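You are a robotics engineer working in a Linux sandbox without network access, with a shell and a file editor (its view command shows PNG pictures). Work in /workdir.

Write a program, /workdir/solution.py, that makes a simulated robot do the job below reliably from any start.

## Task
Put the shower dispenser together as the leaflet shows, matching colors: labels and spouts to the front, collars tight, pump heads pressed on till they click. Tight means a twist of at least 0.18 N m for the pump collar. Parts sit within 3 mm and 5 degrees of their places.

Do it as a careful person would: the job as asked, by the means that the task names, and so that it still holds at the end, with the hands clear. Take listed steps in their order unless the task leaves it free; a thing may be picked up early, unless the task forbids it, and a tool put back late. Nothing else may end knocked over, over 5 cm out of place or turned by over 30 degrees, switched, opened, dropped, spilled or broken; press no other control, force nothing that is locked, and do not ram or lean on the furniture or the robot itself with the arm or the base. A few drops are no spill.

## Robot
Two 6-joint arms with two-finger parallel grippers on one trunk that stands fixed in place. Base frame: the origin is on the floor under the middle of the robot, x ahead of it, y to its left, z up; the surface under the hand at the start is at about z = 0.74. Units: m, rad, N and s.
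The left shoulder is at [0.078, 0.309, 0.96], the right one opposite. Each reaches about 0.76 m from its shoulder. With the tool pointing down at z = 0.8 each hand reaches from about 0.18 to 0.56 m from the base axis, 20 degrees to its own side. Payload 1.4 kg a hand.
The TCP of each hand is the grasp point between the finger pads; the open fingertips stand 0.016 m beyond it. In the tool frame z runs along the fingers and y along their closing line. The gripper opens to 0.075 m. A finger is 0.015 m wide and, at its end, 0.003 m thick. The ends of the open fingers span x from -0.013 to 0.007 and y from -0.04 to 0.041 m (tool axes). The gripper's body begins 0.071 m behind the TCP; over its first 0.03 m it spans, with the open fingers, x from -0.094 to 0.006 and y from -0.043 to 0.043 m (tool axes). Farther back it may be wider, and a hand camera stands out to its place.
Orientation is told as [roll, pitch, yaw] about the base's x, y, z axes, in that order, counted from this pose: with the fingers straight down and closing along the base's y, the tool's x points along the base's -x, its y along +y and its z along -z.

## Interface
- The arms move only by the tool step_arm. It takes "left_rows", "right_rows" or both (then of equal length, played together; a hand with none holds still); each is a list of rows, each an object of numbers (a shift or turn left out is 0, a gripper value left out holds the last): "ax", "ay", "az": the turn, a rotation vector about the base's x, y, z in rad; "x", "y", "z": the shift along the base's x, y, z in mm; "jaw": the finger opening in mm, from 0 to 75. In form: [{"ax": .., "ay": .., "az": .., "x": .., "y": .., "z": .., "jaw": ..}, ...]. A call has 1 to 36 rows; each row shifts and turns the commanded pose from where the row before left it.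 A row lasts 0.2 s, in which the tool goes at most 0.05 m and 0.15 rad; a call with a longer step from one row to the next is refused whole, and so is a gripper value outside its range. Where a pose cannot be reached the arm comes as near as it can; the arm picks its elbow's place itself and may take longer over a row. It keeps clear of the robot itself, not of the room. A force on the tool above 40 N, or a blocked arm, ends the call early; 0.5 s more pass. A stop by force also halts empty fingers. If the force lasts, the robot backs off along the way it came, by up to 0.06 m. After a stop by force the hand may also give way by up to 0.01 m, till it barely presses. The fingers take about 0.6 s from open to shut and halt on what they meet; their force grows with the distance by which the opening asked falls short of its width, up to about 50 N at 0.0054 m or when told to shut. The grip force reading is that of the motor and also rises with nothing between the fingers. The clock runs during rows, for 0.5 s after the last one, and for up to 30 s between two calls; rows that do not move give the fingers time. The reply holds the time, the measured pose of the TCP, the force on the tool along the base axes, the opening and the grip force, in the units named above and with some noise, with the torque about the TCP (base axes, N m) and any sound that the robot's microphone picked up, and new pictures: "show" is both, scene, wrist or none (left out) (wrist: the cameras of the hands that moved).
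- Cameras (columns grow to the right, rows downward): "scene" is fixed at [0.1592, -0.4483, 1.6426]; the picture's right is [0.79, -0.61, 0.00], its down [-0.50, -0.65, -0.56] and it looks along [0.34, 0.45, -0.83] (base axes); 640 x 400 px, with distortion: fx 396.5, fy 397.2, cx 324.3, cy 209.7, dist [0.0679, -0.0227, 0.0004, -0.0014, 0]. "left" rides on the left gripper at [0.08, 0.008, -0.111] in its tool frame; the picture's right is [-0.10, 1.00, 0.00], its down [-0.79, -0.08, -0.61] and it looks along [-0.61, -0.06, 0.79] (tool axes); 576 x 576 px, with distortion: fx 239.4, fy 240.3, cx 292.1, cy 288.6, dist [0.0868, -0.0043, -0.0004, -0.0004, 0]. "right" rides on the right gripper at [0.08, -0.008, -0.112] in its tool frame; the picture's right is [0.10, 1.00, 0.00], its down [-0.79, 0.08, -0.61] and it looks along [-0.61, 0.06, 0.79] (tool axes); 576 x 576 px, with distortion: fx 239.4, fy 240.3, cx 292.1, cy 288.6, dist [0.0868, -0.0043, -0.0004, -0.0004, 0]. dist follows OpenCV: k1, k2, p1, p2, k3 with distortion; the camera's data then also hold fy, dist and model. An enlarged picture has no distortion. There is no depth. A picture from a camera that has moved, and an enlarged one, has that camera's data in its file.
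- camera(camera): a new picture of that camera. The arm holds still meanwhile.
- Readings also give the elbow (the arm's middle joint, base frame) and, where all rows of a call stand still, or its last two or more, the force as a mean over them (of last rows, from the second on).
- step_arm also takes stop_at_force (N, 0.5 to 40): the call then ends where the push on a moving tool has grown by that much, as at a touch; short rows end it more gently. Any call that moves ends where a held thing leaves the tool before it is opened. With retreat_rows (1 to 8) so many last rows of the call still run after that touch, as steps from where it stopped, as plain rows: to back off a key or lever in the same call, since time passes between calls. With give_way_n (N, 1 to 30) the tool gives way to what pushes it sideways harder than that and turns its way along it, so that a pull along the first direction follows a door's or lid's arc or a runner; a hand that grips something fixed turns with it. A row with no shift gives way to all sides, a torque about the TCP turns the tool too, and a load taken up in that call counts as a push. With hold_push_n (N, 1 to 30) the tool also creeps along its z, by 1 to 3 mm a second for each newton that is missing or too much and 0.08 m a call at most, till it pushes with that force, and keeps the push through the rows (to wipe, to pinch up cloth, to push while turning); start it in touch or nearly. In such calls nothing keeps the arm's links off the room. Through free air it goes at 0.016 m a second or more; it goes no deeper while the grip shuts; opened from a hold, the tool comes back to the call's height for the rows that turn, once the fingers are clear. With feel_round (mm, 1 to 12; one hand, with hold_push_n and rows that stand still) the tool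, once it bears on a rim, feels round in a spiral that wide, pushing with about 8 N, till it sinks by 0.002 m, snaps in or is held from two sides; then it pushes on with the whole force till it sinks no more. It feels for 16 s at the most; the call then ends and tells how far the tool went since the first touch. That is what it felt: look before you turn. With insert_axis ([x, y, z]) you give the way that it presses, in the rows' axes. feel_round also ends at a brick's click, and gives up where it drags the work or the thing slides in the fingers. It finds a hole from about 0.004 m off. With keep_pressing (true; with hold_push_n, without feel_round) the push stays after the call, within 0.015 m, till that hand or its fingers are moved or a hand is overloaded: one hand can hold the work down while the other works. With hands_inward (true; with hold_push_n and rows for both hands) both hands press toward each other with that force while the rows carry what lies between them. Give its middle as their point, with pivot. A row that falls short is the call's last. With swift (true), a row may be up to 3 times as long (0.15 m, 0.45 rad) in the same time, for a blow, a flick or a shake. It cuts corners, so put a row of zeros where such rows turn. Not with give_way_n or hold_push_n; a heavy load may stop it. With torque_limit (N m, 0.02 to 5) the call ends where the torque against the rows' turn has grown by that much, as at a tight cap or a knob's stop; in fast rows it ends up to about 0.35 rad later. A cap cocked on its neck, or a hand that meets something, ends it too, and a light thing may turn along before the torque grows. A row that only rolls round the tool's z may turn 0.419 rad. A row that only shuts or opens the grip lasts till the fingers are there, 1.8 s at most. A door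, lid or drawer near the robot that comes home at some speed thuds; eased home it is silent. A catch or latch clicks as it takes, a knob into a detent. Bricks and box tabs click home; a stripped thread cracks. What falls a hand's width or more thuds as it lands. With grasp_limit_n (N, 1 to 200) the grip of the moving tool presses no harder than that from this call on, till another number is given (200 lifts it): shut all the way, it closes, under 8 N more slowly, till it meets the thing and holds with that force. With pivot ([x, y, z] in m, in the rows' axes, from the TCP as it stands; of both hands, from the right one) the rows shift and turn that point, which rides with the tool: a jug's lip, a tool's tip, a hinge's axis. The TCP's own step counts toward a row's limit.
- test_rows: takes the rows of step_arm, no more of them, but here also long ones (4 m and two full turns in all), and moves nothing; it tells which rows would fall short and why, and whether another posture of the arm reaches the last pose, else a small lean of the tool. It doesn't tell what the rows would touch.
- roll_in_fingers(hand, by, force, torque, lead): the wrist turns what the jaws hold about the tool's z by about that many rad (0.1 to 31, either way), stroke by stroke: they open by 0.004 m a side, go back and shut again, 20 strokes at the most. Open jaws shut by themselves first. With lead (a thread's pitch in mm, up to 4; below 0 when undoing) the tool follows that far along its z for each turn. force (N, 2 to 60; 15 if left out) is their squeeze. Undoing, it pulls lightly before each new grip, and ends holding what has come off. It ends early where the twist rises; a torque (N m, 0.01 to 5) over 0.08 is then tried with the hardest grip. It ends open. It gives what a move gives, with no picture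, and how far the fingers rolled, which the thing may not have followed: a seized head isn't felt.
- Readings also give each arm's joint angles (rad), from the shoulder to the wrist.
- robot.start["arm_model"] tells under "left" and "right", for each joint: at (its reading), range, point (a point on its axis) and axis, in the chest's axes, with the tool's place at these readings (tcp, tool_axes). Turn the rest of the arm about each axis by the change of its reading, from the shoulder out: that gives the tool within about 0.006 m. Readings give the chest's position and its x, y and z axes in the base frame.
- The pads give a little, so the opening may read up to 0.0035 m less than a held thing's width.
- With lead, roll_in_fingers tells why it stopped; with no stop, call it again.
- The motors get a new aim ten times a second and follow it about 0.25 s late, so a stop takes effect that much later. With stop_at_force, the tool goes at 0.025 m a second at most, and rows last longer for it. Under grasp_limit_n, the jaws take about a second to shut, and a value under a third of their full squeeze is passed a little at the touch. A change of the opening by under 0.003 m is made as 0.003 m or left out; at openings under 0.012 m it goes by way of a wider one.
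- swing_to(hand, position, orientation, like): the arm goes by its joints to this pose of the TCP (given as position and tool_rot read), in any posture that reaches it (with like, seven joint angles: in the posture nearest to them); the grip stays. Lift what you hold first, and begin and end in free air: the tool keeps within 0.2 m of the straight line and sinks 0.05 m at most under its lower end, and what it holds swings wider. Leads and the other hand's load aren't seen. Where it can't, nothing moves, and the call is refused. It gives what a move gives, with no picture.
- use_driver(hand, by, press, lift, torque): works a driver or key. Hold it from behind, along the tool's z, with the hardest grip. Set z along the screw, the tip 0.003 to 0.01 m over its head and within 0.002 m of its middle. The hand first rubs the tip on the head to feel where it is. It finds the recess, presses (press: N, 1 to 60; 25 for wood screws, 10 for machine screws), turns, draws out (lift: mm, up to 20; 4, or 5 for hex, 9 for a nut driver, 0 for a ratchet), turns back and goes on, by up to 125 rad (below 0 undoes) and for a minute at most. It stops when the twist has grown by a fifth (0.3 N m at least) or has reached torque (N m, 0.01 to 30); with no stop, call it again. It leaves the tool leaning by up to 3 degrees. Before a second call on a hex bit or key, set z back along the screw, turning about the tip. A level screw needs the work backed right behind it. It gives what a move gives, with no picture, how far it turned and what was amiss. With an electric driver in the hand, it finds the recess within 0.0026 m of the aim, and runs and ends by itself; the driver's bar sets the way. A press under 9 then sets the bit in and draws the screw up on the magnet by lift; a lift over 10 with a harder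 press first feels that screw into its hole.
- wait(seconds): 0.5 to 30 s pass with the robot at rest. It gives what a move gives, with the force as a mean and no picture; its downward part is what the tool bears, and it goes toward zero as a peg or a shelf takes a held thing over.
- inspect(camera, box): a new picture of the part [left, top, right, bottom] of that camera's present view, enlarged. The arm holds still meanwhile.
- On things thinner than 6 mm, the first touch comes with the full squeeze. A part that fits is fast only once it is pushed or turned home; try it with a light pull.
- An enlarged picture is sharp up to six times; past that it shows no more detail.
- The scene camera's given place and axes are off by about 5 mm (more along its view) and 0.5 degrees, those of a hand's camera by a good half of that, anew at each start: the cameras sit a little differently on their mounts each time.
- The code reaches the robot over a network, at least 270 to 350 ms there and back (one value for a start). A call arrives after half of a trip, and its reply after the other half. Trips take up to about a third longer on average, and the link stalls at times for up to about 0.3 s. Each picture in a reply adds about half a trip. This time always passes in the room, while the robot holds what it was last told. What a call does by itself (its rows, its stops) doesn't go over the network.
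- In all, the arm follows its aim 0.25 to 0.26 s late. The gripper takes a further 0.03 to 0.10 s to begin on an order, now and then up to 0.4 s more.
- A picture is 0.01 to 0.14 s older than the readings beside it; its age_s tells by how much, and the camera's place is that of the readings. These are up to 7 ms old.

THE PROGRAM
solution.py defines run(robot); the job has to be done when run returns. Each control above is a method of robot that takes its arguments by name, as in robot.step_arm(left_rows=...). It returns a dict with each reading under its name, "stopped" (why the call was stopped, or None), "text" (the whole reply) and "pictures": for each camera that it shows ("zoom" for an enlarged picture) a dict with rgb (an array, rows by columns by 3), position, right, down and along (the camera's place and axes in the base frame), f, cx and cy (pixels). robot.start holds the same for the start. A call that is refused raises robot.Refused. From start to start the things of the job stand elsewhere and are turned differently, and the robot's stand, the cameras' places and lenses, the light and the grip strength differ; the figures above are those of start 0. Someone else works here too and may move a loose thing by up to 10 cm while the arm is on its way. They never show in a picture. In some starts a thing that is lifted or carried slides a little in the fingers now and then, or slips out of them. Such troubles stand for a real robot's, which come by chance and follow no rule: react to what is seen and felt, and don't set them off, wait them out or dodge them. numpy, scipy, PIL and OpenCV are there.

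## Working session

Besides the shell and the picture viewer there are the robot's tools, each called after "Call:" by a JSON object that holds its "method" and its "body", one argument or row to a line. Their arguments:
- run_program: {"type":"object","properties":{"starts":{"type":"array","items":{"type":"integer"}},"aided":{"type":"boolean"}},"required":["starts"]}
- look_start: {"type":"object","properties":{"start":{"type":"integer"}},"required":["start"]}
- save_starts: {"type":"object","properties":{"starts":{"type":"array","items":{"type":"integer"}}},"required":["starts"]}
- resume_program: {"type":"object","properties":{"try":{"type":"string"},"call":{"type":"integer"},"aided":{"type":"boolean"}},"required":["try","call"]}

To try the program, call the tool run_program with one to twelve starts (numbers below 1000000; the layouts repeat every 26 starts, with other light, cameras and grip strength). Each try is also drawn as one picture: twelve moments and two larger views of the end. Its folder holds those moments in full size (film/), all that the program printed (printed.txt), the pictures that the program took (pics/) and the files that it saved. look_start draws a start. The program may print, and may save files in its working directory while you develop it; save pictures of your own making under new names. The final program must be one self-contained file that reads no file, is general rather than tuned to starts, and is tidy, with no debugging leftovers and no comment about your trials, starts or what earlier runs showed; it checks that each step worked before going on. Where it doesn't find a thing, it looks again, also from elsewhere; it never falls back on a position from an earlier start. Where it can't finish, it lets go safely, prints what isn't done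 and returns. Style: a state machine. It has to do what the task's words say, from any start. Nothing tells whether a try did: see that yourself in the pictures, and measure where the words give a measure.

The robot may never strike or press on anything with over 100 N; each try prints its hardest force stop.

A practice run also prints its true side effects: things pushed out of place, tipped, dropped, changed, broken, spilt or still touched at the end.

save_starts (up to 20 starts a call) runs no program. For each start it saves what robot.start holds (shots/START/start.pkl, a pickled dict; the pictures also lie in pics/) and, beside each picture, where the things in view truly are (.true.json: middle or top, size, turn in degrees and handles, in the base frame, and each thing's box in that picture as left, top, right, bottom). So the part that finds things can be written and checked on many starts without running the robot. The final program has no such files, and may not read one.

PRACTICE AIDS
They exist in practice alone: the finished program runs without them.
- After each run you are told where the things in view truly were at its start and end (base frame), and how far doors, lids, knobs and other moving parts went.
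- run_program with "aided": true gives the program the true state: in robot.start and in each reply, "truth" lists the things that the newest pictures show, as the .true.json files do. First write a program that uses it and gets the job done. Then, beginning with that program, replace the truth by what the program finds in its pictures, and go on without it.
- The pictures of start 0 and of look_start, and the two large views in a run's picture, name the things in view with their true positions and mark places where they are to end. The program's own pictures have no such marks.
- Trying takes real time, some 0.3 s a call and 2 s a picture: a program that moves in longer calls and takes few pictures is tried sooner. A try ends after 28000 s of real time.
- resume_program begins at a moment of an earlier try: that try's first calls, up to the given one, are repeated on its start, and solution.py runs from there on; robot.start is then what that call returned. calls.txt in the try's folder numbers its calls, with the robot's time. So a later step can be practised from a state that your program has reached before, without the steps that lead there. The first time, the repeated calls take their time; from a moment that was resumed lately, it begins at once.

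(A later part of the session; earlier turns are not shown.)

View /workdir/v/a.png

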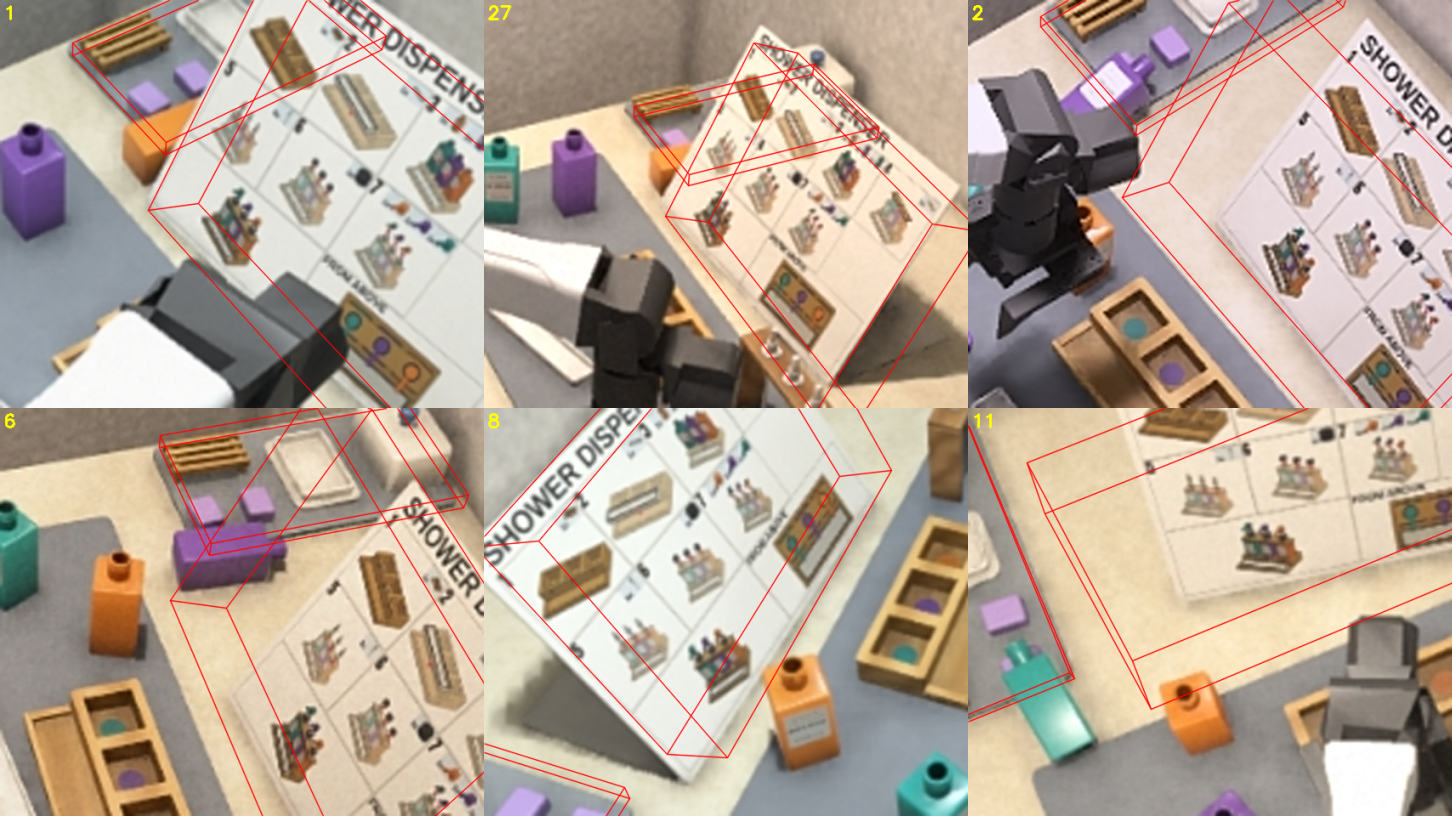

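```bash
cd /workdir && wc -l src/*.py && cat build.sh && cat src/a_geometry.py src/b_shapes.py
```

```text
   150 src/a_geometry.py
   160 src/b_shapes.py
   257 src/c_vision.py
   119 src/d_belief.py
   123 src/e_arm.py
   115 src/f_parts.py
   188 src/g_world.py
   260 src/h_planner.py
   168 src/i_driver.py
   605 src/j_job.py
  2145 total
#!/bin/bash
# joins the sources into dev/main.py (the self-contained program)
cat /workdir/src/[a-z]_*.py > /workdir/dev/main.py
"""Puts the shower dispenser together.

The readings of the arms are some degrees off and their joints stick, so the program keeps one joint estimate of
the arms' errors and of all parts. Every picture corrects it by matching the parts' outlines. A state machine takes
the parts through the leaflet's steps and checks each of them before it goes on.

Units are m, rad and N; shapes are given in mm. A pose is a 4 x 4 matrix, a twist is (shift, turn).
"""
from dataclasses import dataclass, field
from functools import lru_cache
from itertools import permutations

import cv2
import numpy as np
from scipy.spatial.transform import Rotation

MM = 1e-3
DEG = np.pi / 180
X, Y, Z = 0, 1, 2
TABLE, MAT = 0.740, 0.748


# ------------------------------------------------------------------------------------------------- rigid motions

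def shift(x=0.0, y=0.0, z=0.0):
    """Translations; arrays give a stack of them."""
    T = np.tile(np.eye(4), np.broadcast(x, y, z).shape + (1, 1))
    T[..., X, 3], T[..., Y, 3], T[..., Z, 3] = x, y, z
    return T


def turn(axis, angle):
    """Rotations about a coordinate axis; an array gives a stack of them."""
    T = np.tile(np.eye(4), np.shape(angle) + (1, 1))
    a, b = (axis + 1) % 3, (axis + 2) % 3
    T[..., a, a] = T[..., b, b] = np.cos(angle)
    T[..., b, a], T[..., a, b] = np.sin(angle), -np.sin(angle)
    return T


def pose(R, p):
    T = shift(*p)
    T[:3, :3] = R
    return T


def inverse(T):
    return np.linalg.inv(T)


def apply(T, points):
    return points @ np.swapaxes(T[..., :3, :3], -1, -2) + T[..., None, :3, 3]


def skew(v):
    return np.cross(np.eye(3), np.asarray(v)[..., None, :])


def rotvec(T):
    return Rotation.from_matrix(T[..., :3, :3]).as_rotvec()


def sweep(w):
    """Maps a twist's linear part to the shift that it gives while it turns by w."""
    a, W = max(np.linalg.norm(w), 1e-4), skew(w)
    return np.eye(3) + (1 - np.cos(a)) / a ** 2 * W + (a - np.sin(a)) / a ** 3 * W @ W


def motion(twist):
    return pose(Rotation.from_rotvec(twist[3:]).as_matrix(), sweep(twist[3:]) @ twist[:3])


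def twist_of(T):
    w = rotvec(T)
    return np.r_[np.linalg.solve(sweep(w), T[:3, 3]), w]


def adjoint(T):
    R = T[:3, :3]
    return np.block([[R, skew(T[:3, 3]) @ R], [np.zeros((3, 3)), R]])


def length(v):
    return np.linalg.norm(v, axis=-1)


def unit(v):
    return v / (length(v)[..., None] + 1e-30)


def ramp(value, zero, one):
    return np.clip((value - zero) / (one - zero), 0, 1)


def spread(shifts, turns):
    """Standard deviations of a twist, from mm and degrees."""
    return np.r_[np.ones(3) * shifts * MM, np.ones(3) * turns * DEG]


# ---------------------------------------------------------------------------------------------------- kinematics

SIDES = {'left': 1.0, 'right': -1.0}
DOWN = turn(Y, np.pi)
UPPER_ARM, FOREARM, WRIST = 0.264, np.array([0.245, 0.0, 0.06]), 0.074
TCP = np.array([0.044, 0.0, 0.1663])
ELBOW_BEND = np.arctan2(FOREARM[Z], FOREARM[X])
AXES = (Z, Y, Y, Y, X, Z)
LINKS = (np.eye(4), shift(x=0.02), shift(z=UPPER_ARM) @ turn(Y, -np.pi / 2), shift(*FOREARM) @ turn(Y, -np.pi / 2),
         shift(z=-WRIST), np.eye(4))
LOWEST = np.array([-1.9, -1.536, ELBOW_BEND + 0.2, -1.536, -1.536, -2.059])
HIGHEST = np.array([1.9, 2.059, 2.8, 1.536, 1.536, 2.059])


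def chain(base, q):
    """The frames of the six joints and of the tool, for joint angles of shape (..., 6)."""
    frames = [base]
    for k, (link, axis) in enumerate(zip(LINKS, AXES)):
        frames.append(frames[-1] @ link @ turn(axis, q[..., k]))
    return np.stack(frames[1:] + [frames[-1] @ DOWN @ shift(*TCP)], -3)


def joint_twists(frames):
    """The twist that each joint gives the tool, as the columns of a matrix."""
    axes = frames[np.arange(6), :3, AXES]
    return np.c_[np.cross(frames[:6, :3, 3], axes), axes].T


def joints_for(base, tool):
    """Joint angles for tool poses. Out of reach the elbow's angle goes on falling, beyond its limit."""
    T = inverse(base) @ tool
    wrist = T[..., :3, 3] - T[..., :3, :3] @ TCP
    yaw = np.arctan2(wrist[..., Y], wrist[..., X])
    M = turn(Z, -yaw) @ T @ DOWN
    pitch = np.arctan2(M[..., X, Z], M[..., Z, Z])
    out = np.hypot(wrist[..., X], wrist[..., Y]) - LINKS[1][X, 3] + WRIST * np.sin(pitch)
    up = wrist[..., Z] + WRIST * np.cos(pitch)
    fore = length(FOREARM)
    cosine = (out ** 2 + up ** 2 - UPPER_ARM ** 2 - fore ** 2) / (2 * UPPER_ARM * fore)
    bend = np.arccos(np.clip(cosine, -1, 1)) - np.maximum(cosine - 1, 0)
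    shoulder = np.arctan2(out, up) - np.arctan2(fore * np.sin(bend), UPPER_ARM + fore * np.cos(bend))
    elbow = bend + ELBOW_BEND
    return np.stack([yaw, shoulder, elbow, pitch + np.pi - shoulder - elbow, -np.arcsin(np.clip(M[..., Y, Z], -1, 1)),
                     np.arctan2(M[..., Y, X], M[..., Y, Y])], -1)


def leaning(heading, lean):
    """The tool's orientation with a level closing line, leaning from straight down towards the heading."""
    return turn(Z, heading) @ turn(Y, -np.asarray(lean)) @ DOWN


# -------------------------------------------------------------------------------------------------------- shapes

def ring(x0, x1, y0, y1, z, r=0.0, steps=4):
    """The counter-clockwise outline of a level rectangle with corners of radius r."""
    a = np.linspace(0, np.pi / 2, steps if r else 1) + np.arange(4)[:, None] * np.pi / 2
    x = np.array([[x1 - r], [x0 + r], [x0 + r], [x1 - r]]) + r * np.cos(a)
    y = np.array([[y1 - r], [y1 - r], [y0 + r], [y0 + r]]) + r * np.sin(a)
    return np.c_[x.ravel(), y.ravel(), np.full(a.size, z)]


def centred(x, y, z, r=0.0):
    return ring(-x, x, -y, y, z, r)


def lathe(*profile, y=0.0, steps=28):
    a = np.arange(steps) * 2 * np.pi / steps
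    return [np.c_[max(r, 0.01) * np.cos(a), y + max(r, 0.01) * np.sin(a), np.full(steps, z)] for r, z in profile]


def closed(*rings):
    first, last = (0.999 * r.mean(0) + 0.001 * r for r in (rings[0], rings[-1]))
    return [first, *rings, last]


def block(x0, x1, y0, y1, z0, z1, r=0.0):
    return closed(ring(x0, x1, y0, y1, z0, r), ring(x0, x1, y0, y1, z1, r))


class Shape:
    """A surface made of lofts, each a list of equally long rings. Solids give edges and take up room, details
    give only edges, and fillers only hide what is behind them."""

    def __init__(self, solids, details=(), fillers=()):
        ends, normals, triangles = [], [], []
        for k, loft in enumerate([*solids, *details, *fillers]):
            V = np.array(loft, float) * MM
            W = np.roll(V, -1, 1)
            N = unit(np.cross(W[1:] - V[:-1], V[1:] - W[:-1]))
            triangles += [np.stack([V[:-1], W[:-1], W[1:]], 2), np.stack([V[:-1], W[1:], V[1:]], 2)]
            if k < len(solids) + len(details):
                ends += [np.stack([V[1:-1], W[1:-1]], 2), np.stack([V[:-1], V[1:]], 2)]
                normals += [np.stack([N[:-1], N[1:]], 2), np.stack([np.roll(N, 1, 1), N], 2)]
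        self.ends = np.vstack([e.reshape(-1, 2, 3) for e in ends])
        self.normals = np.vstack([n.reshape(-1, 2, 3) for n in normals])
        self.sharp = (self.normals[:, 0] * self.normals[:, 1]).sum(1) < 0.5
        t = np.vstack([t.reshape(-1, 3, 3) for t in triangles])
        self.triangles = t[length(np.cross(t[:, 1] - t[:, 0], t[:, 2] - t[:, 0])) > 2e-7]
        self.pieces = [np.vstack(loft) * MM for loft in solids]
        low, high = (np.array([f(piece, 0) for piece in self.pieces]) for f in (np.min, np.max))
        self.middles, self.halves = (low + high) / 2, (high - low) / 2
        diagonal = np.array([np.abs(p - m)[:, :2].sum(1).max() for p, m in zip(self.pieces, self.middles)])
        self.corners = np.minimum((self.halves[:, :2].sum(1) - diagonal) / (2 - 2 ** 0.5), self.halves[:, :2].min(1))
        self.centre = (low.min(0) + high.max(0)) / 2
        self.radius = length(np.vstack(self.pieces) - self.centre).max()
        grids = [np.meshgrid(*[np.linspace(a, b, int((b - a) / 0.03) + 2) for a, b in zip(*box)])
                 for box in zip(low, high)]
        self.points = np.vstack([np.stack(g, -1).reshape(-1, 3) for g in grids])

    def distance(self, points):
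        """How far points of the shape's frame are from its solids; negative inside."""
        d = np.abs(points[..., None, :] - self.middles) - self.halves
        x, y = d[..., X] + self.corners, d[..., Y] + self.corners
        side = np.hypot(np.maximum(x, 0), np.maximum(y, 0)) + np.minimum(np.maximum(x, y), 0) - self.corners
        return (np.hypot(np.maximum(side, 0), np.maximum(d[..., Z], 0))
                + np.minimum(np.maximum(side, d[..., Z]), 0)).min(-1)


PITCH, SOCKET_X, FLOOR, BLOCK_TOP = 68.0, 25.5, 8.0, 36.0
SHOULDER, NECK_TOP, FLANGE, STEM_TOP = 106.3, 129.0, 108.0, 144.0
SOCKETS = (-PITCH, 0.0, PITCH)


def holder_shape():
    half, top = 26.7, BLOCK_TOP
    solids = [[centred(61.5, 106, 0, 4), centred(62.5, 107, 0, 4), centred(62.5, 107, FLOOR, 4)],
              [ring(-12.5, 61.5, -104, 104, FLOOR, 4), ring(-11.5, 62.5, -107, 107, FLOOR, 4),
               ring(-11.5, 62.5, -107, 107, top, 4), ring(-10.5, 61.5, -106, 106, top, 4)],
              block(-62.5, -55.2, -107, 107, FLOOR, 13), block(-55.2, -11.5, 97.3, 107, FLOOR, 13.7),
              block(-55.2, -11.5, -107, -97.3, FLOOR, 13.7)]
    sockets = [[ring(SOCKET_X - h, SOCKET_X + h, y - h, y + h, z, 2)
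                for h, z in ((half + 1, top), (half, top), (half, FLOOR), (half - 1, FLOOR))] for y in SOCKETS]
    walls = [(-106, -PITCH - 27.2), (27.2 - PITCH, -27.2), (27.2, PITCH - 27.2), (PITCH + 27.2, 106)]
    fillers = [block(-61.5, 61.5, -106, 106, 0, FLOOR - 0.1), block(-10.5, SOCKET_X - 27.2, -106, 106, 1, top - 0.1),
               block(SOCKET_X + 27.2, 61.5, -106, 106, 1, top - 0.1)]
    return Shape(solids, sockets, fillers + [block(-10.5, 61.5, a, b, 1, top - 0.1) for a, b in walls])


def bottle_shape():
    body = closed(*[centred(h, h, z, r) for h, z, r in ((24.5, 0, 3.3), (25.6, 0.4, 4), (26, 1.5, 4.3), (26, 103, 4.3),
                                                        (25.2, 105.3, 4), (23.5, SHOULDER, 3.3))])
    neck = lathe((12, SHOULDER), (12, 118), (12.4, 119.5), (12.4, 127), (11.4, NECK_TOP), (8.4, NECK_TOP), (8.4, 107))
    return Shape([body, neck])


def pump_shape():
    return Shape([lathe((0, 0), (1.3, 0), (2.45, 2.5), (2.45, 67), steps=12),
                  lathe((2.45, 67), (7.05, 77), (7.05, FLANGE)),
                  lathe((7.05, FLANGE), (11.45, FLANGE), (11.45, 111), (7, 111)),
                  lathe((7, 111), (7, 123), (6, 125), (4, 125)),
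                  lathe((4, 125), (4, 142), (3, STEM_TOP), (0, STEM_TOP), steps=20)])


def head_shape():
    body = lathe((0, 0), (11, 0), (11, 12), (12.4, 16), (12.4, 21.5), (11.95, 22.55), (10.9, 23), (0, 23))
    spout = closed(*[ring(k - 3.95, 3.95 - k, 15.4 + k, 22.2 - k, x, 1.7 - k)[:, [2, 0, 1]]
                     for x, k in ((-46, 1.4), (-45.4, 0.45), (-44.3, 0), (-11.5, 0))])
    return Shape([body, spout])


def trough_shape():
    shape = Shape([closed(centred(19, 94, 0, 3), centred(20.5, 95.5, 1.5, 4.5), centred(20.5, 95.5, 15, 4.5),
                          centred(18.5, 93.5, 15, 3), centred(18.5, 93.5, 2, 3))])
    shape.sharp[:] = False
    return shape


def yoke_shape():
    plate = [centred(21, 99, 0), centred(22, 100, 0), centred(22, 100, 6), centred(21, 99, 6)]
    holes = [lathe((14.6, 6), (13.6, 6), (13.6, 0), (14.6, 0), y=y) for y in SOCKETS]
    bars = [(-99.5, -PITCH - 14), (14 - PITCH, -14), (14, PITCH - 14), (PITCH + 14, 99.5)]
    fillers = [block(-21.5, 21.5, a, b, 0.1, 5.9) for a, b in bars]
    return Shape([plate], holes, fillers + [block(a, a + 7.5, -99.5, 99.5, 0.1, 5.9) for a in (-21.5, 14)])


def rack_shape():
    return Shape([block(-20, 20, -90, 90, 111, 119), block(-20, 20, 80, 90, 0, 111), block(-20, 20, -90, -80, 0, 111)])


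def collar_shape():
    return Shape([lathe((12.6, 15), (12.6, 0), (15.4, 0), (15.7, 0.6), (15.7, 18), (7.5, 18), (7.5, 15), (12.6, 15))])


@lru_cache(maxsize=64)
def hand_shape(jaw):
    """The fingers at an opening in mm, and the gripper's body, in the tool's frame."""
    h = jaw / 2
    cuts = ((-61, -91.3, 5.2, 3, 33), (-31.1, -48.1, 5.2, 2.3, 15.8), (-11, -28.9, 5.2, 0.7, 7.7),
            (11.9, -9.3, 7.4, 0, 1.9), (14.9, -4.5, 4.9, 0, 2))
    shape = Shape([closed(*[ring(a, b, h + inner, h + outer, z) for z, a, b, inner, outer in cuts]),
                   closed(*[ring(a, b, -h - outer, -h - inner, z) for z, a, b, inner, outer in cuts])],
                  fillers=[block(-94, 8, -38 - h, 38 + h, -100, -57), block(-75, -13, -31, 31, -200, -100)])
    shape.sharp[:] = False
    return shape


FINGER_BALLS = np.array([(x, y, z, r) for xs, y, z, r in (
    ((3.5, -2), 1, 13.5, 2.5), ((3.5, -5, -12), 2, 4, 3), ((2.5, -10, -22), 4, -8, 4), ((0, -16, -32), 7, -22, 6.5),
    ((-3, -25, -48), 11, -38, 10), ((-9, -33, -56, -78), 17, -58, 16)) for x in xs]) * MM
BODY_BALLS = np.array([(x, y, -82, 17) for x in (-9, -44, -79) for y in (-28, 0, 28)] + [
    (-44, 0, -110, 33), (-44, 0, -140, 33), (-44, 0, -166, 45), (20, 2, -118, 7), (55, 5, -120, 7),
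    (88, 8.5, -122.5, 17)]) * MM
TIPS, FINGERS = 16, 2 * len(FINGER_BALLS)


def hand_balls(jaw, side):
    """Balls (x, y, z, radius) that fill a hand, from the fingertips back."""
    finger = FINGER_BALLS + [0, jaw / 2, 0, 0]
    return np.vstack([np.stack([finger, finger * [1, -1, 1, 1]], 1).reshape(-1, 4), BODY_BALLS * [1, side, 1, 1]])
```

```bash
cd /workdir && cat src/c_vision.py src/d_belief.py
```

```text
# -------------------------------------------------------------------------------------------------------- vision

HUES = {'teal': (172, 20, 0.20, 0.34), 'purple': (275, 24, 0.18, 0.32), 'orange': (23, 10, 0.45, 0.62),
        'wood': (32, 15, 0.24, 0.38)}
COLOURS = ('teal', 'purple', 'orange')


def sample(image, uv):
    places = uv.reshape(len(uv), -1, 2).astype(np.float32)
    values = cv2.remap(image, places, None, cv2.INTER_LINEAR, borderMode=cv2.BORDER_REPLICATE)
    return values.reshape(uv.shape[:-1] + image.shape[2:])


class Lens:
    def __init__(self, raw):
        self.f = np.array([raw['f'], raw.get('fy') or raw['f']], float)
        self.c = np.array([raw['cx'], raw['cy']], float) - 0.5
        self.dist = None if raw.get('dist') is None else np.array(raw['dist'], float)
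        self.size = np.array(raw['rgb'].shape[1::-1])

    def project(self, points):
        xy = points[..., :2] / np.maximum(points[..., 2:], 1e-3)
        if self.dist is not None:
            k1, k2, p1, p2, k3 = self.dist
            x, y = xy[..., 0], xy[..., 1]
            r2 = np.minimum(x * x + y * y, 3.0)
            xy = xy * (1 + r2 * (k1 + r2 * (k2 + r2 * k3)))[..., None] + np.stack(
                [2 * p1 * x * y + p2 * (r2 + 2 * x * x), p1 * (r2 + 2 * y * y) + 2 * p2 * x * y], -1)
        return xy * self.f + self.c

    def inside(self, uv, border=0):
        return ((uv >= border) & (uv <= self.size - 1 - border)).all(-1)


class Picture(Lens):
    def __init__(self, raw, camera):
        super().__init__(raw)
        self.camera = camera
        u, _, vt = np.linalg.svd(np.c_[raw['right'], raw['down'], raw['along']])
        self.read = pose(u @ vt, raw['position'])
        self.rgb = cv2.GaussianBlur(raw['rgb'].astype(np.float32), (0, 0), 0.7)
        self.hsv = cv2.cvtColor(cv2.GaussianBlur(self.rgb, (0, 0), 0.8), cv2.COLOR_RGB2HSV)
        self.maps = {}

    def likeness(self, tint):
        """How well each pixel goes with a tint, from 0 to 1."""
        if tint not in self.maps:
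            hue, saturation, value = cv2.split(self.hsv)
            if tint in HUES:
                middle, width, pale, full = HUES[tint]
                like = ramp(np.abs(hue - middle), width + 6, width) * ramp(saturation, pale, full) * ramp(value, 8, 20)
            else:
                like = ramp(saturation * value / (value + 25), 0.4, 0.25)
                like *= ramp(value, 190, 130) if tint == 'black' else ramp(value, 25, 55)
            self.maps[tint] = like.astype(np.float32)
        return self.maps[tint]

    def contrast(self, tint):
        """A map in which a thing of this tint stands higher than what is round it."""
        if tint in HUES:
            return self.likeness(tint)
        light = np.log(self.rgb + 10)
        if tint == 'black':
            return self.likeness(tint) - light.mean(2)
        return self.likeness(tint) + light.mean(2) + 2 * np.clip(light[..., 0] - light[..., 2], -0.3, 0.25)


def hidden(points, triangles):
    """Which points lie behind any of the triangles, all in the camera's frame."""
    out = np.zeros(len(points), bool)
    if not len(points):
        return out
    flat, seen = triangles[..., :2] / np.maximum(triangles[..., 2:], 1e-3), points[:, :2] / points[:, 2:]
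    depth = triangles[..., Z]
    overlap = ((flat.max(1) >= seen.min(0)) & (flat.min(1) <= seen.max(0))).all(1)
    t = triangles[(depth.max(1) > 0.005) & (depth.min(1) < points[:, Z].max()) & (overlap | (depth.min(1) < 0.005))]
    normals = np.cross(t[:, 1] - t[:, 0], t[:, 2] - t[:, 0])
    level = (normals * t[:, 0]).sum(1)
    t, normals, level = t[level < 0], normals[level < 0], level[level < 0]
    sides = np.cross(t, np.roll(t, -1, 1))
    i, j = np.nonzero((points @ sides[:, 0].T <= 0) & (points @ sides[:, 1].T <= 0) & (points @ sides[:, 2].T <= 0))
    share = level[j] / np.minimum((points[i] * normals[j]).sum(1), -1e-20)
    out[i[(1 - share) * length(points[i]) > 0.0008]] = True
    return out


def outline(picture, shape, T, blockers, most=330):
    """Points of the shape's frame along its visible edges, the edges' outward normals in the picture, and which of
    the points lie on its silhouette. T is the shape's pose in the camera's frame."""
    A, B = apply(T, shape.ends[:, 0]), apply(T, shape.ends[:, 1])
    N = shape.normals @ T[:3, :3].T
    facing = (N * (A + B)[:, None]).sum(2) < 0
    rim = facing[:, 0] != facing[:, 1]
    edge = np.nonzero((rim | (shape.sharp & facing[:, 0])) & (np.minimum(A[:, Z], B[:, Z]) > 0.02))[0]
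    span = length(picture.project(B[edge]) - picture.project(A[edge])) + 1e-9
    total = np.r_[0, np.cumsum(span)]
    places = np.arange(1.0, total[-1], max(2.5, total[-1] / 4000))
    k = np.searchsorted(total, places) - 1
    edge, t = edge[k], (places - total[k]) / span[k]
    t = (t * A[edge, Z] / (t * A[edge, Z] + (1 - t) * B[edge, Z]))[:, None]
    P = A[edge] + (B[edge] - A[edge]) * t
    keep = np.nonzero(picture.inside(picture.project(P), 4))[0]
    keep = keep[::1 + len(keep) // (2 * most)]
    itself = apply(T, shape.triangles)
    keep = keep[~hidden(P[keep], np.vstack([itself, blockers]))]
    edge, P = edge[keep], P[keep]
    uv = picture.project(P)
    normal = unit(picture.project(P + (B[edge] - A[edge]) * 1e-3) - uv)[:, ::-1] * [1, -1]
    normal *= np.where(((picture.project(P + 1e-4 * N[edge].sum(1)) - uv) * normal).sum(1) < 0, -1, 1)[:, None]
    beyond = 3 * (P + np.c_[normal, np.zeros(len(P))] * 0.7 * MM)
    return apply(inverse(T), P), normal, rim[edge] & ~hidden(beyond, itself)


def edges_near(picture, tint, uv, normal, rim, reach):
    """For each point, the offsets along its normal of the edges that could be the thing's, and their worth."""
    steps = np.arange(-reach - 3, reach + 4)
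    along = normal[:, ::-1] * [-1, 1]
    grid = (uv[:, None, None] + normal[:, None, None] * steps[:, None, None]
            + along[:, None, None] * np.array([-2.0, -1.0, 0.0, 1.0, 2.0])[:, None])
    patch = sample(picture.rgb, grid)
    colour = patch.mean(2)
    slope = length(colour[:, 2:] - colour[:, :-2])
    before, here, after = slope[:, 1:-3], slope[:, 2:-2], slope[:, 3:-1]
    log = np.log(patch + 10)
    across = ((log[:, 4:-2] - log[:, 2:-4]).mean(2) ** 2).sum(2) / 4
    skewed = ((log[:, 3:-3, 3:] - log[:, 3:-3, :2]).mean(2) ** 2).sum(2) / 9
    worth = ((here >= before) & (here > after)) * across / (across + 3 * skewed + 0.035 ** 2)
    like = sample(picture.likeness(tint), grid[:, :, 2])
    inner, outer = like[:, :-6], like[:, 6:]
    if tint in HUES:
        strongest = worth.max(1)
        worth *= np.where(rim[:, None], 0.1 + inner * (0.9 - 0.25 * outer), 0.1 + 0.7 * np.maximum(inner, outer))
        # A glossy side goes pale towards its edge; the colour deeper inside then speaks for it.
        deep = sample(picture.likeness(tint), uv[:, None] - normal[:, None] * np.array([[10.0], [20.0], [35.0]]))
        worth *= np.maximum(0.75 * deep.max(1) * strongest / (worth.max(1) + 1e-6), 1)[:, None]
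    else:
        worth *= 0.25 + 0.75 * inner
    if tint == 'black':
        worth *= np.where(rim[:, None] & (colour[:, 5:-1] < colour[:, 1:-5]).all(2), 0.4, 1.0)
    offsets = steps[3:-3] + np.clip(0.5 * (before - after) / np.minimum(before - 2 * here + after, -1e-9), -0.5, 0.5)
    best = np.argsort(-worth, 1)[:, :6 if reach > 8 else 3]
    return np.take_along_axis(offsets, best, 1), np.take_along_axis(worth, best, 1)


@dataclass
class Match:
    """What a picture says of a pose T: the cost of a twist d from it is d' info d / 2 - pull' d. Support is the share
    of the outline that was found."""
    T: np.ndarray
    info: np.ndarray = None
    pull: np.ndarray = None
    support: float = 0.0
    points: int = 0


def register(picture, shape, tint, T, cov, blockers):
    """Matches a shape's edges to the picture, from many guesses drawn round T with the covariance cov. It allows for
    two flaws of the shape, being a little too fat and too large, so its size says little of how far it is."""
    root = np.linalg.cholesky(cov + 1e-12 * np.eye(6))
    random = np.random.default_rng(0)
    z, scatter = np.zeros(6), np.eye(6)
    for guesses in (70, 12, 1):
        here = T @ motion(root @ z)
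        points, normal, rim = outline(picture, shape, here, blockers)
        if len(points) < 12:
            return Match(T)
        P = apply(here, points)
        uv = picture.project(P)
        gain = np.stack([((picture.project(P + 1e-5 * a) - uv) * normal).sum(1) for a in here[:3, :3].T], 1) / 1e-5
        J = np.c_[gain, np.cross(points, gain)]
        A = J @ root
        doubt = np.percentile(np.sqrt(((A @ scatter) * A).sum(1)), 80)
        blur = picture.f[0] / np.median(P[:, Z]) * 0.2 * MM
        fine = max(0.9, blur)
        offsets, worth = edges_near(picture, tint, uv, normal, rim, int(min(2.8 * doubt + 2 * fine + 1, 70)))
        offsets += (A @ z)[:, None]
        share = min(1.0, 25 / len(points))
        trials = z + random.standard_normal((guesses, 6)) @ np.linalg.cholesky(scatter).T
        trials[0] = z
        for width in np.geomspace(max(fine, 0.45 * doubt), fine, 7):
            near = worth * np.exp(-0.5 * ((offsets - (trials @ A.T)[..., None]) / width) ** 2)
            total = near.sum(2) + 1e-12
            target = (near * offsets).sum(2) / total
            weight = total / (total + 0.2) * share / (0.12 + blur ** 2 + 0.25 * (width - fine) ** 2)
            H = (A.T * weight[:, None]) @ A + np.eye(6)
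            trials = np.linalg.solve(H, ((weight * target) @ A)[..., None])[..., 0]
        count = np.where(rim, 1.0, 0.3)
        count /= (np.abs(normal @ normal.T) ** 8 @ count + 0.15 * count.sum())
        support = near.max(2) @ count / count.sum()
        k = np.argmax(support - 0.006 * (trials ** 2).sum(1))
        misses, z = target[k] - A @ z, trials[k]
        scatter = np.linalg.inv(np.eye(6) + (H[k] - np.eye(6)) * (0.004 if guesses > 12 else 0.1))
    outward = points - points.mean(0)
    flaws = np.c_[0.7 * blur * rim, 0.2 * MM * (gain * outward).sum(1) / length(outward).mean()]
    weighted = (J.T - J.T * weight[k] @ flaws @ np.linalg.solve(flaws.T * weight[k] @ flaws + np.eye(2), flaws.T)) * weight[k]
    return Match(here, weighted @ J, weighted @ misses, support[k], len(points))


class Chart:
    """A picture as seen from above: how much it shows of a tint on level planes, and where it shows anything."""

    def __init__(self, picture, tint, bodies, allowed):
        self.picture, self.allowed, self.eye = picture, allowed, picture.camera.pose[:3, 3]
        self.view = inverse(picture.camera.pose)
        free = np.ones(picture.rgb.shape[:2], np.uint8)
        for T, shape in bodies:
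            for P in (apply(self.view @ T, piece) for piece in shape.pieces):
                if P[:, Z].min() > 0.02:
                    cv2.fillConvexPoly(free, cv2.convexHull(np.int32(np.clip(picture.project(P), -9999, 9999))), 0)
        self.maps = np.dstack([picture.contrast(tint), cv2.erode(free, np.ones((5, 5), np.uint8))]).astype(np.float32)

    def plane(self, xs, ys, height):
        places = np.stack([*np.meshgrid(xs, ys), np.full((len(ys), len(xs)), height)], -1)
        P = apply(self.view, places)
        uv = self.picture.project(P)
        values, free = cv2.split(sample(self.maps, uv))
        seen = free * (self.picture.inside(uv) & (P[..., Z] > 0.05) & self.allowed(places))
        return places, values * seen, seen

    def spots(self, middle, radius, height, size):
        """The places round a point, at a height, where there is a spot of about this size."""
        step = 0.004
        steps = np.arange(-radius - size, radius + size, step)
        places, values, seen = self.plane(middle[X] + steps, middle[Y] + steps, height)
        narrow, wide = (cv2.GaussianBlur(values, (0, 0), s / step) / (cv2.GaussianBlur(seen, (0, 0), s / step) + 0.02)
                        for s in (0.3 * size, 0.9 * size))
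        spot = (narrow - wide) * seen
        peak = (spot > 0.05) & (spot == cv2.dilate(spot, np.ones((7, 7), np.uint8)))
        peak &= length((places - middle)[..., :2]) < radius
        return places[peak][np.argsort(-spot[peak])[:5]]

    def overlay(self, shape, poses, play):
        """Slides the silhouettes of a shape at poses of one place by up to play metres. Gives for each how well it
        stands out where it does so best, and the pose that has it there."""
        centre = apply(poses, shape.centre[None]).mean((0, 1))
        rays = [apply(poses, piece) - self.eye for piece in shape.pieces]
        flat = [(self.eye - centre + r * (centre[Z] - self.eye[Z]) / np.minimum(r[..., Z:], -0.03))[..., :2] for r in rays]
        rim = min(0.25 * shape.radius, 0.008)
        half, cell = 40, (max(np.abs(f).max() for f in flat) + rim) / 40
        slack = int(play / cell)
        steps = np.arange(-half - slack, half + slack + 1) * cell
        _, values, seen = self.plane(centre[X] + steps, centre[Y] + steps, centre[Z])
        band = cv2.getStructuringElement(cv2.MORPH_ELLIPSE, (2 * max(1, round(rim / cell)) + 1,) * 2)
        found = []
        for k, T in enumerate(poses):
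            mask = np.zeros((2 * half + 1,) * 2, np.float32)
            for corners in flat:
                cv2.fillConvexPoly(mask, cv2.convexHull(np.int32((corners[k] / cell + half) * 16)), 1, shift=4)
            inner, inner_seen, outer, outer_seen = (cv2.matchTemplate(image, part / max(part.sum(), 1), cv2.TM_CCORR)
                                                    for part in (mask, cv2.dilate(mask, band) - mask)
                                                    for image in (values, seen))
            score = inner / (inner_seen + 1e-3) - outer / (outer_seen + 1e-3)
            _, best, _, place = cv2.minMaxLoc(score * ramp(inner_seen, 0.25, 1) ** 0.4 * ramp(outer_seen, 0.2, 0.5))
            found.append((best, shift(*(np.array(place) - slack) * cell) @ T))
        return found


# ------------------------------------------------------------------------------------------------- the estimate

class Belief:
    """A Kalman filter over the small errors of everything that is estimated, six numbers for each."""

    def __init__(self):
        self.cov = np.zeros((0, 0))
        self.members = []

    def add(self, member, sigma):
        self.cov = np.pad(self.cov, (0, 6))
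        self.cov[-6:, -6:] = np.diag(sigma ** 2)
        self.members.append(member)
        return slice(len(self.cov) - 6, len(self.cov))

    def save(self):
        return self.cov.copy(), [dict(vars(member)) for member in self.members]

    def restore(self, saved):
        self.cov = saved[0].copy()
        for member, values in zip(self.members, saved[1]):
            vars(member).update(values)

    def relative(self, a, b):
        """The pose of frame b in frame a, and how the errors twist it."""
        return inverse(a.pose) @ b.pose, adjoint(inverse(b.pose)) @ (b.jacobian() - a.jacobian())

    def learn(self, a, b, T, info, pull=0.0):
        """Takes in a measurement of the pose of frame b in frame a."""
        x = np.zeros(len(self.cov))
        for _ in range(3):
            now, J = self.relative(a, b)
            gain = self.cov @ J.T @ np.linalg.inv(np.eye(6) + info @ J @ self.cov @ J.T)
            step = gain @ (pull - info @ (twist_of(inverse(T) @ now) - J @ x)) - x
            x += step
            for member in self.members:
                member.correct(step[member.slot])
        self.cov -= gain @ (info @ J @ self.cov)
        self.cov = (self.cov + self.cov.T) / 2


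class JointErrors:
    def __init__(self, belief, sigma):
        self.belief, self.sigma, self.value = belief, sigma, np.zeros(6)
        self.slot = belief.add(self, sigma)

    def correct(self, step):
        self.value = self.value + step

    def loosen(self, times):
        self.belief.cov[self.slot, self.slot] += np.diag((times * self.sigma) ** 2)

    def fade(self, kept):
        """Keeps only this share of what is known of each error."""
        cov = self.belief.cov
        self.value = self.value * kept
        cov[self.slot] *= kept[:, None]
        cov[:, self.slot] *= kept
        cov[self.slot, self.slot] += np.diag(self.sigma ** 2 * (1 - kept ** 2))


class Room:
    """The frame that all others hang on."""
    pose = np.eye(4)

    @staticmethod
    def jacobian():
        return 0.0


class Frame:
    """An estimated pose that rides on a parent frame."""

    def __init__(self, belief, parent, local, sigma):
        self.belief, self.parent, self.local = belief, parent, local
        self.slot = belief.add(self, sigma)

    @property
    def pose(self):
        return self.parent.pose @ self.local

    def jacobian(self):
        J = np.zeros((6, len(self.belief.cov)))
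        J[:, self.slot] = adjoint(self.pose)
        return J + self.parent.jacobian()

    def correct(self, step):
        self.local = self.local @ motion(step)

    def cov_along(self, axes, sigma, about=(0, 0, 0)):
        """The covariance of a twist whose deviations are given along other axes, about a point of this frame."""
        A = adjoint(pose(self.pose[:3, :3].T @ axes[:3, :3], about))
        return (A * sigma ** 2) @ A.T

    def loosen(self, sigma, axes=Room.pose, about=(0, 0, 0)):
        self.belief.cov[self.slot, self.slot] += self.cov_along(axes, sigma, about)

    def restart(self, parent, T, sigma, about=(0, 0, 0)):
        """Forgets what was known, and takes the frame to be at the pose T."""
        self.parent, self.local = parent, inverse(parent.pose) @ T
        self.belief.cov[self.slot] = self.belief.cov[:, self.slot] = 0
        self.loosen(sigma, about=about)

    def hang_on(self, parent):
        """Lets the frame ride on another parent from now on, with all that is known of it."""
        self.local, J = self.belief.relative(parent, self)
        self.parent = parent
        cov = self.belief.cov
        cov[self.slot] = J @ cov
        cov[:, self.slot] = cov @ J.T

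    def rename(self, change):
        """Turns the frame within its thing, by one of the thing's symmetries."""
        A, cov = adjoint(inverse(change)), self.belief.cov
        self.local = self.local @ change
        cov[self.slot] = A @ cov[self.slot]
        cov[:, self.slot] = cov[:, self.slot] @ A.T
```

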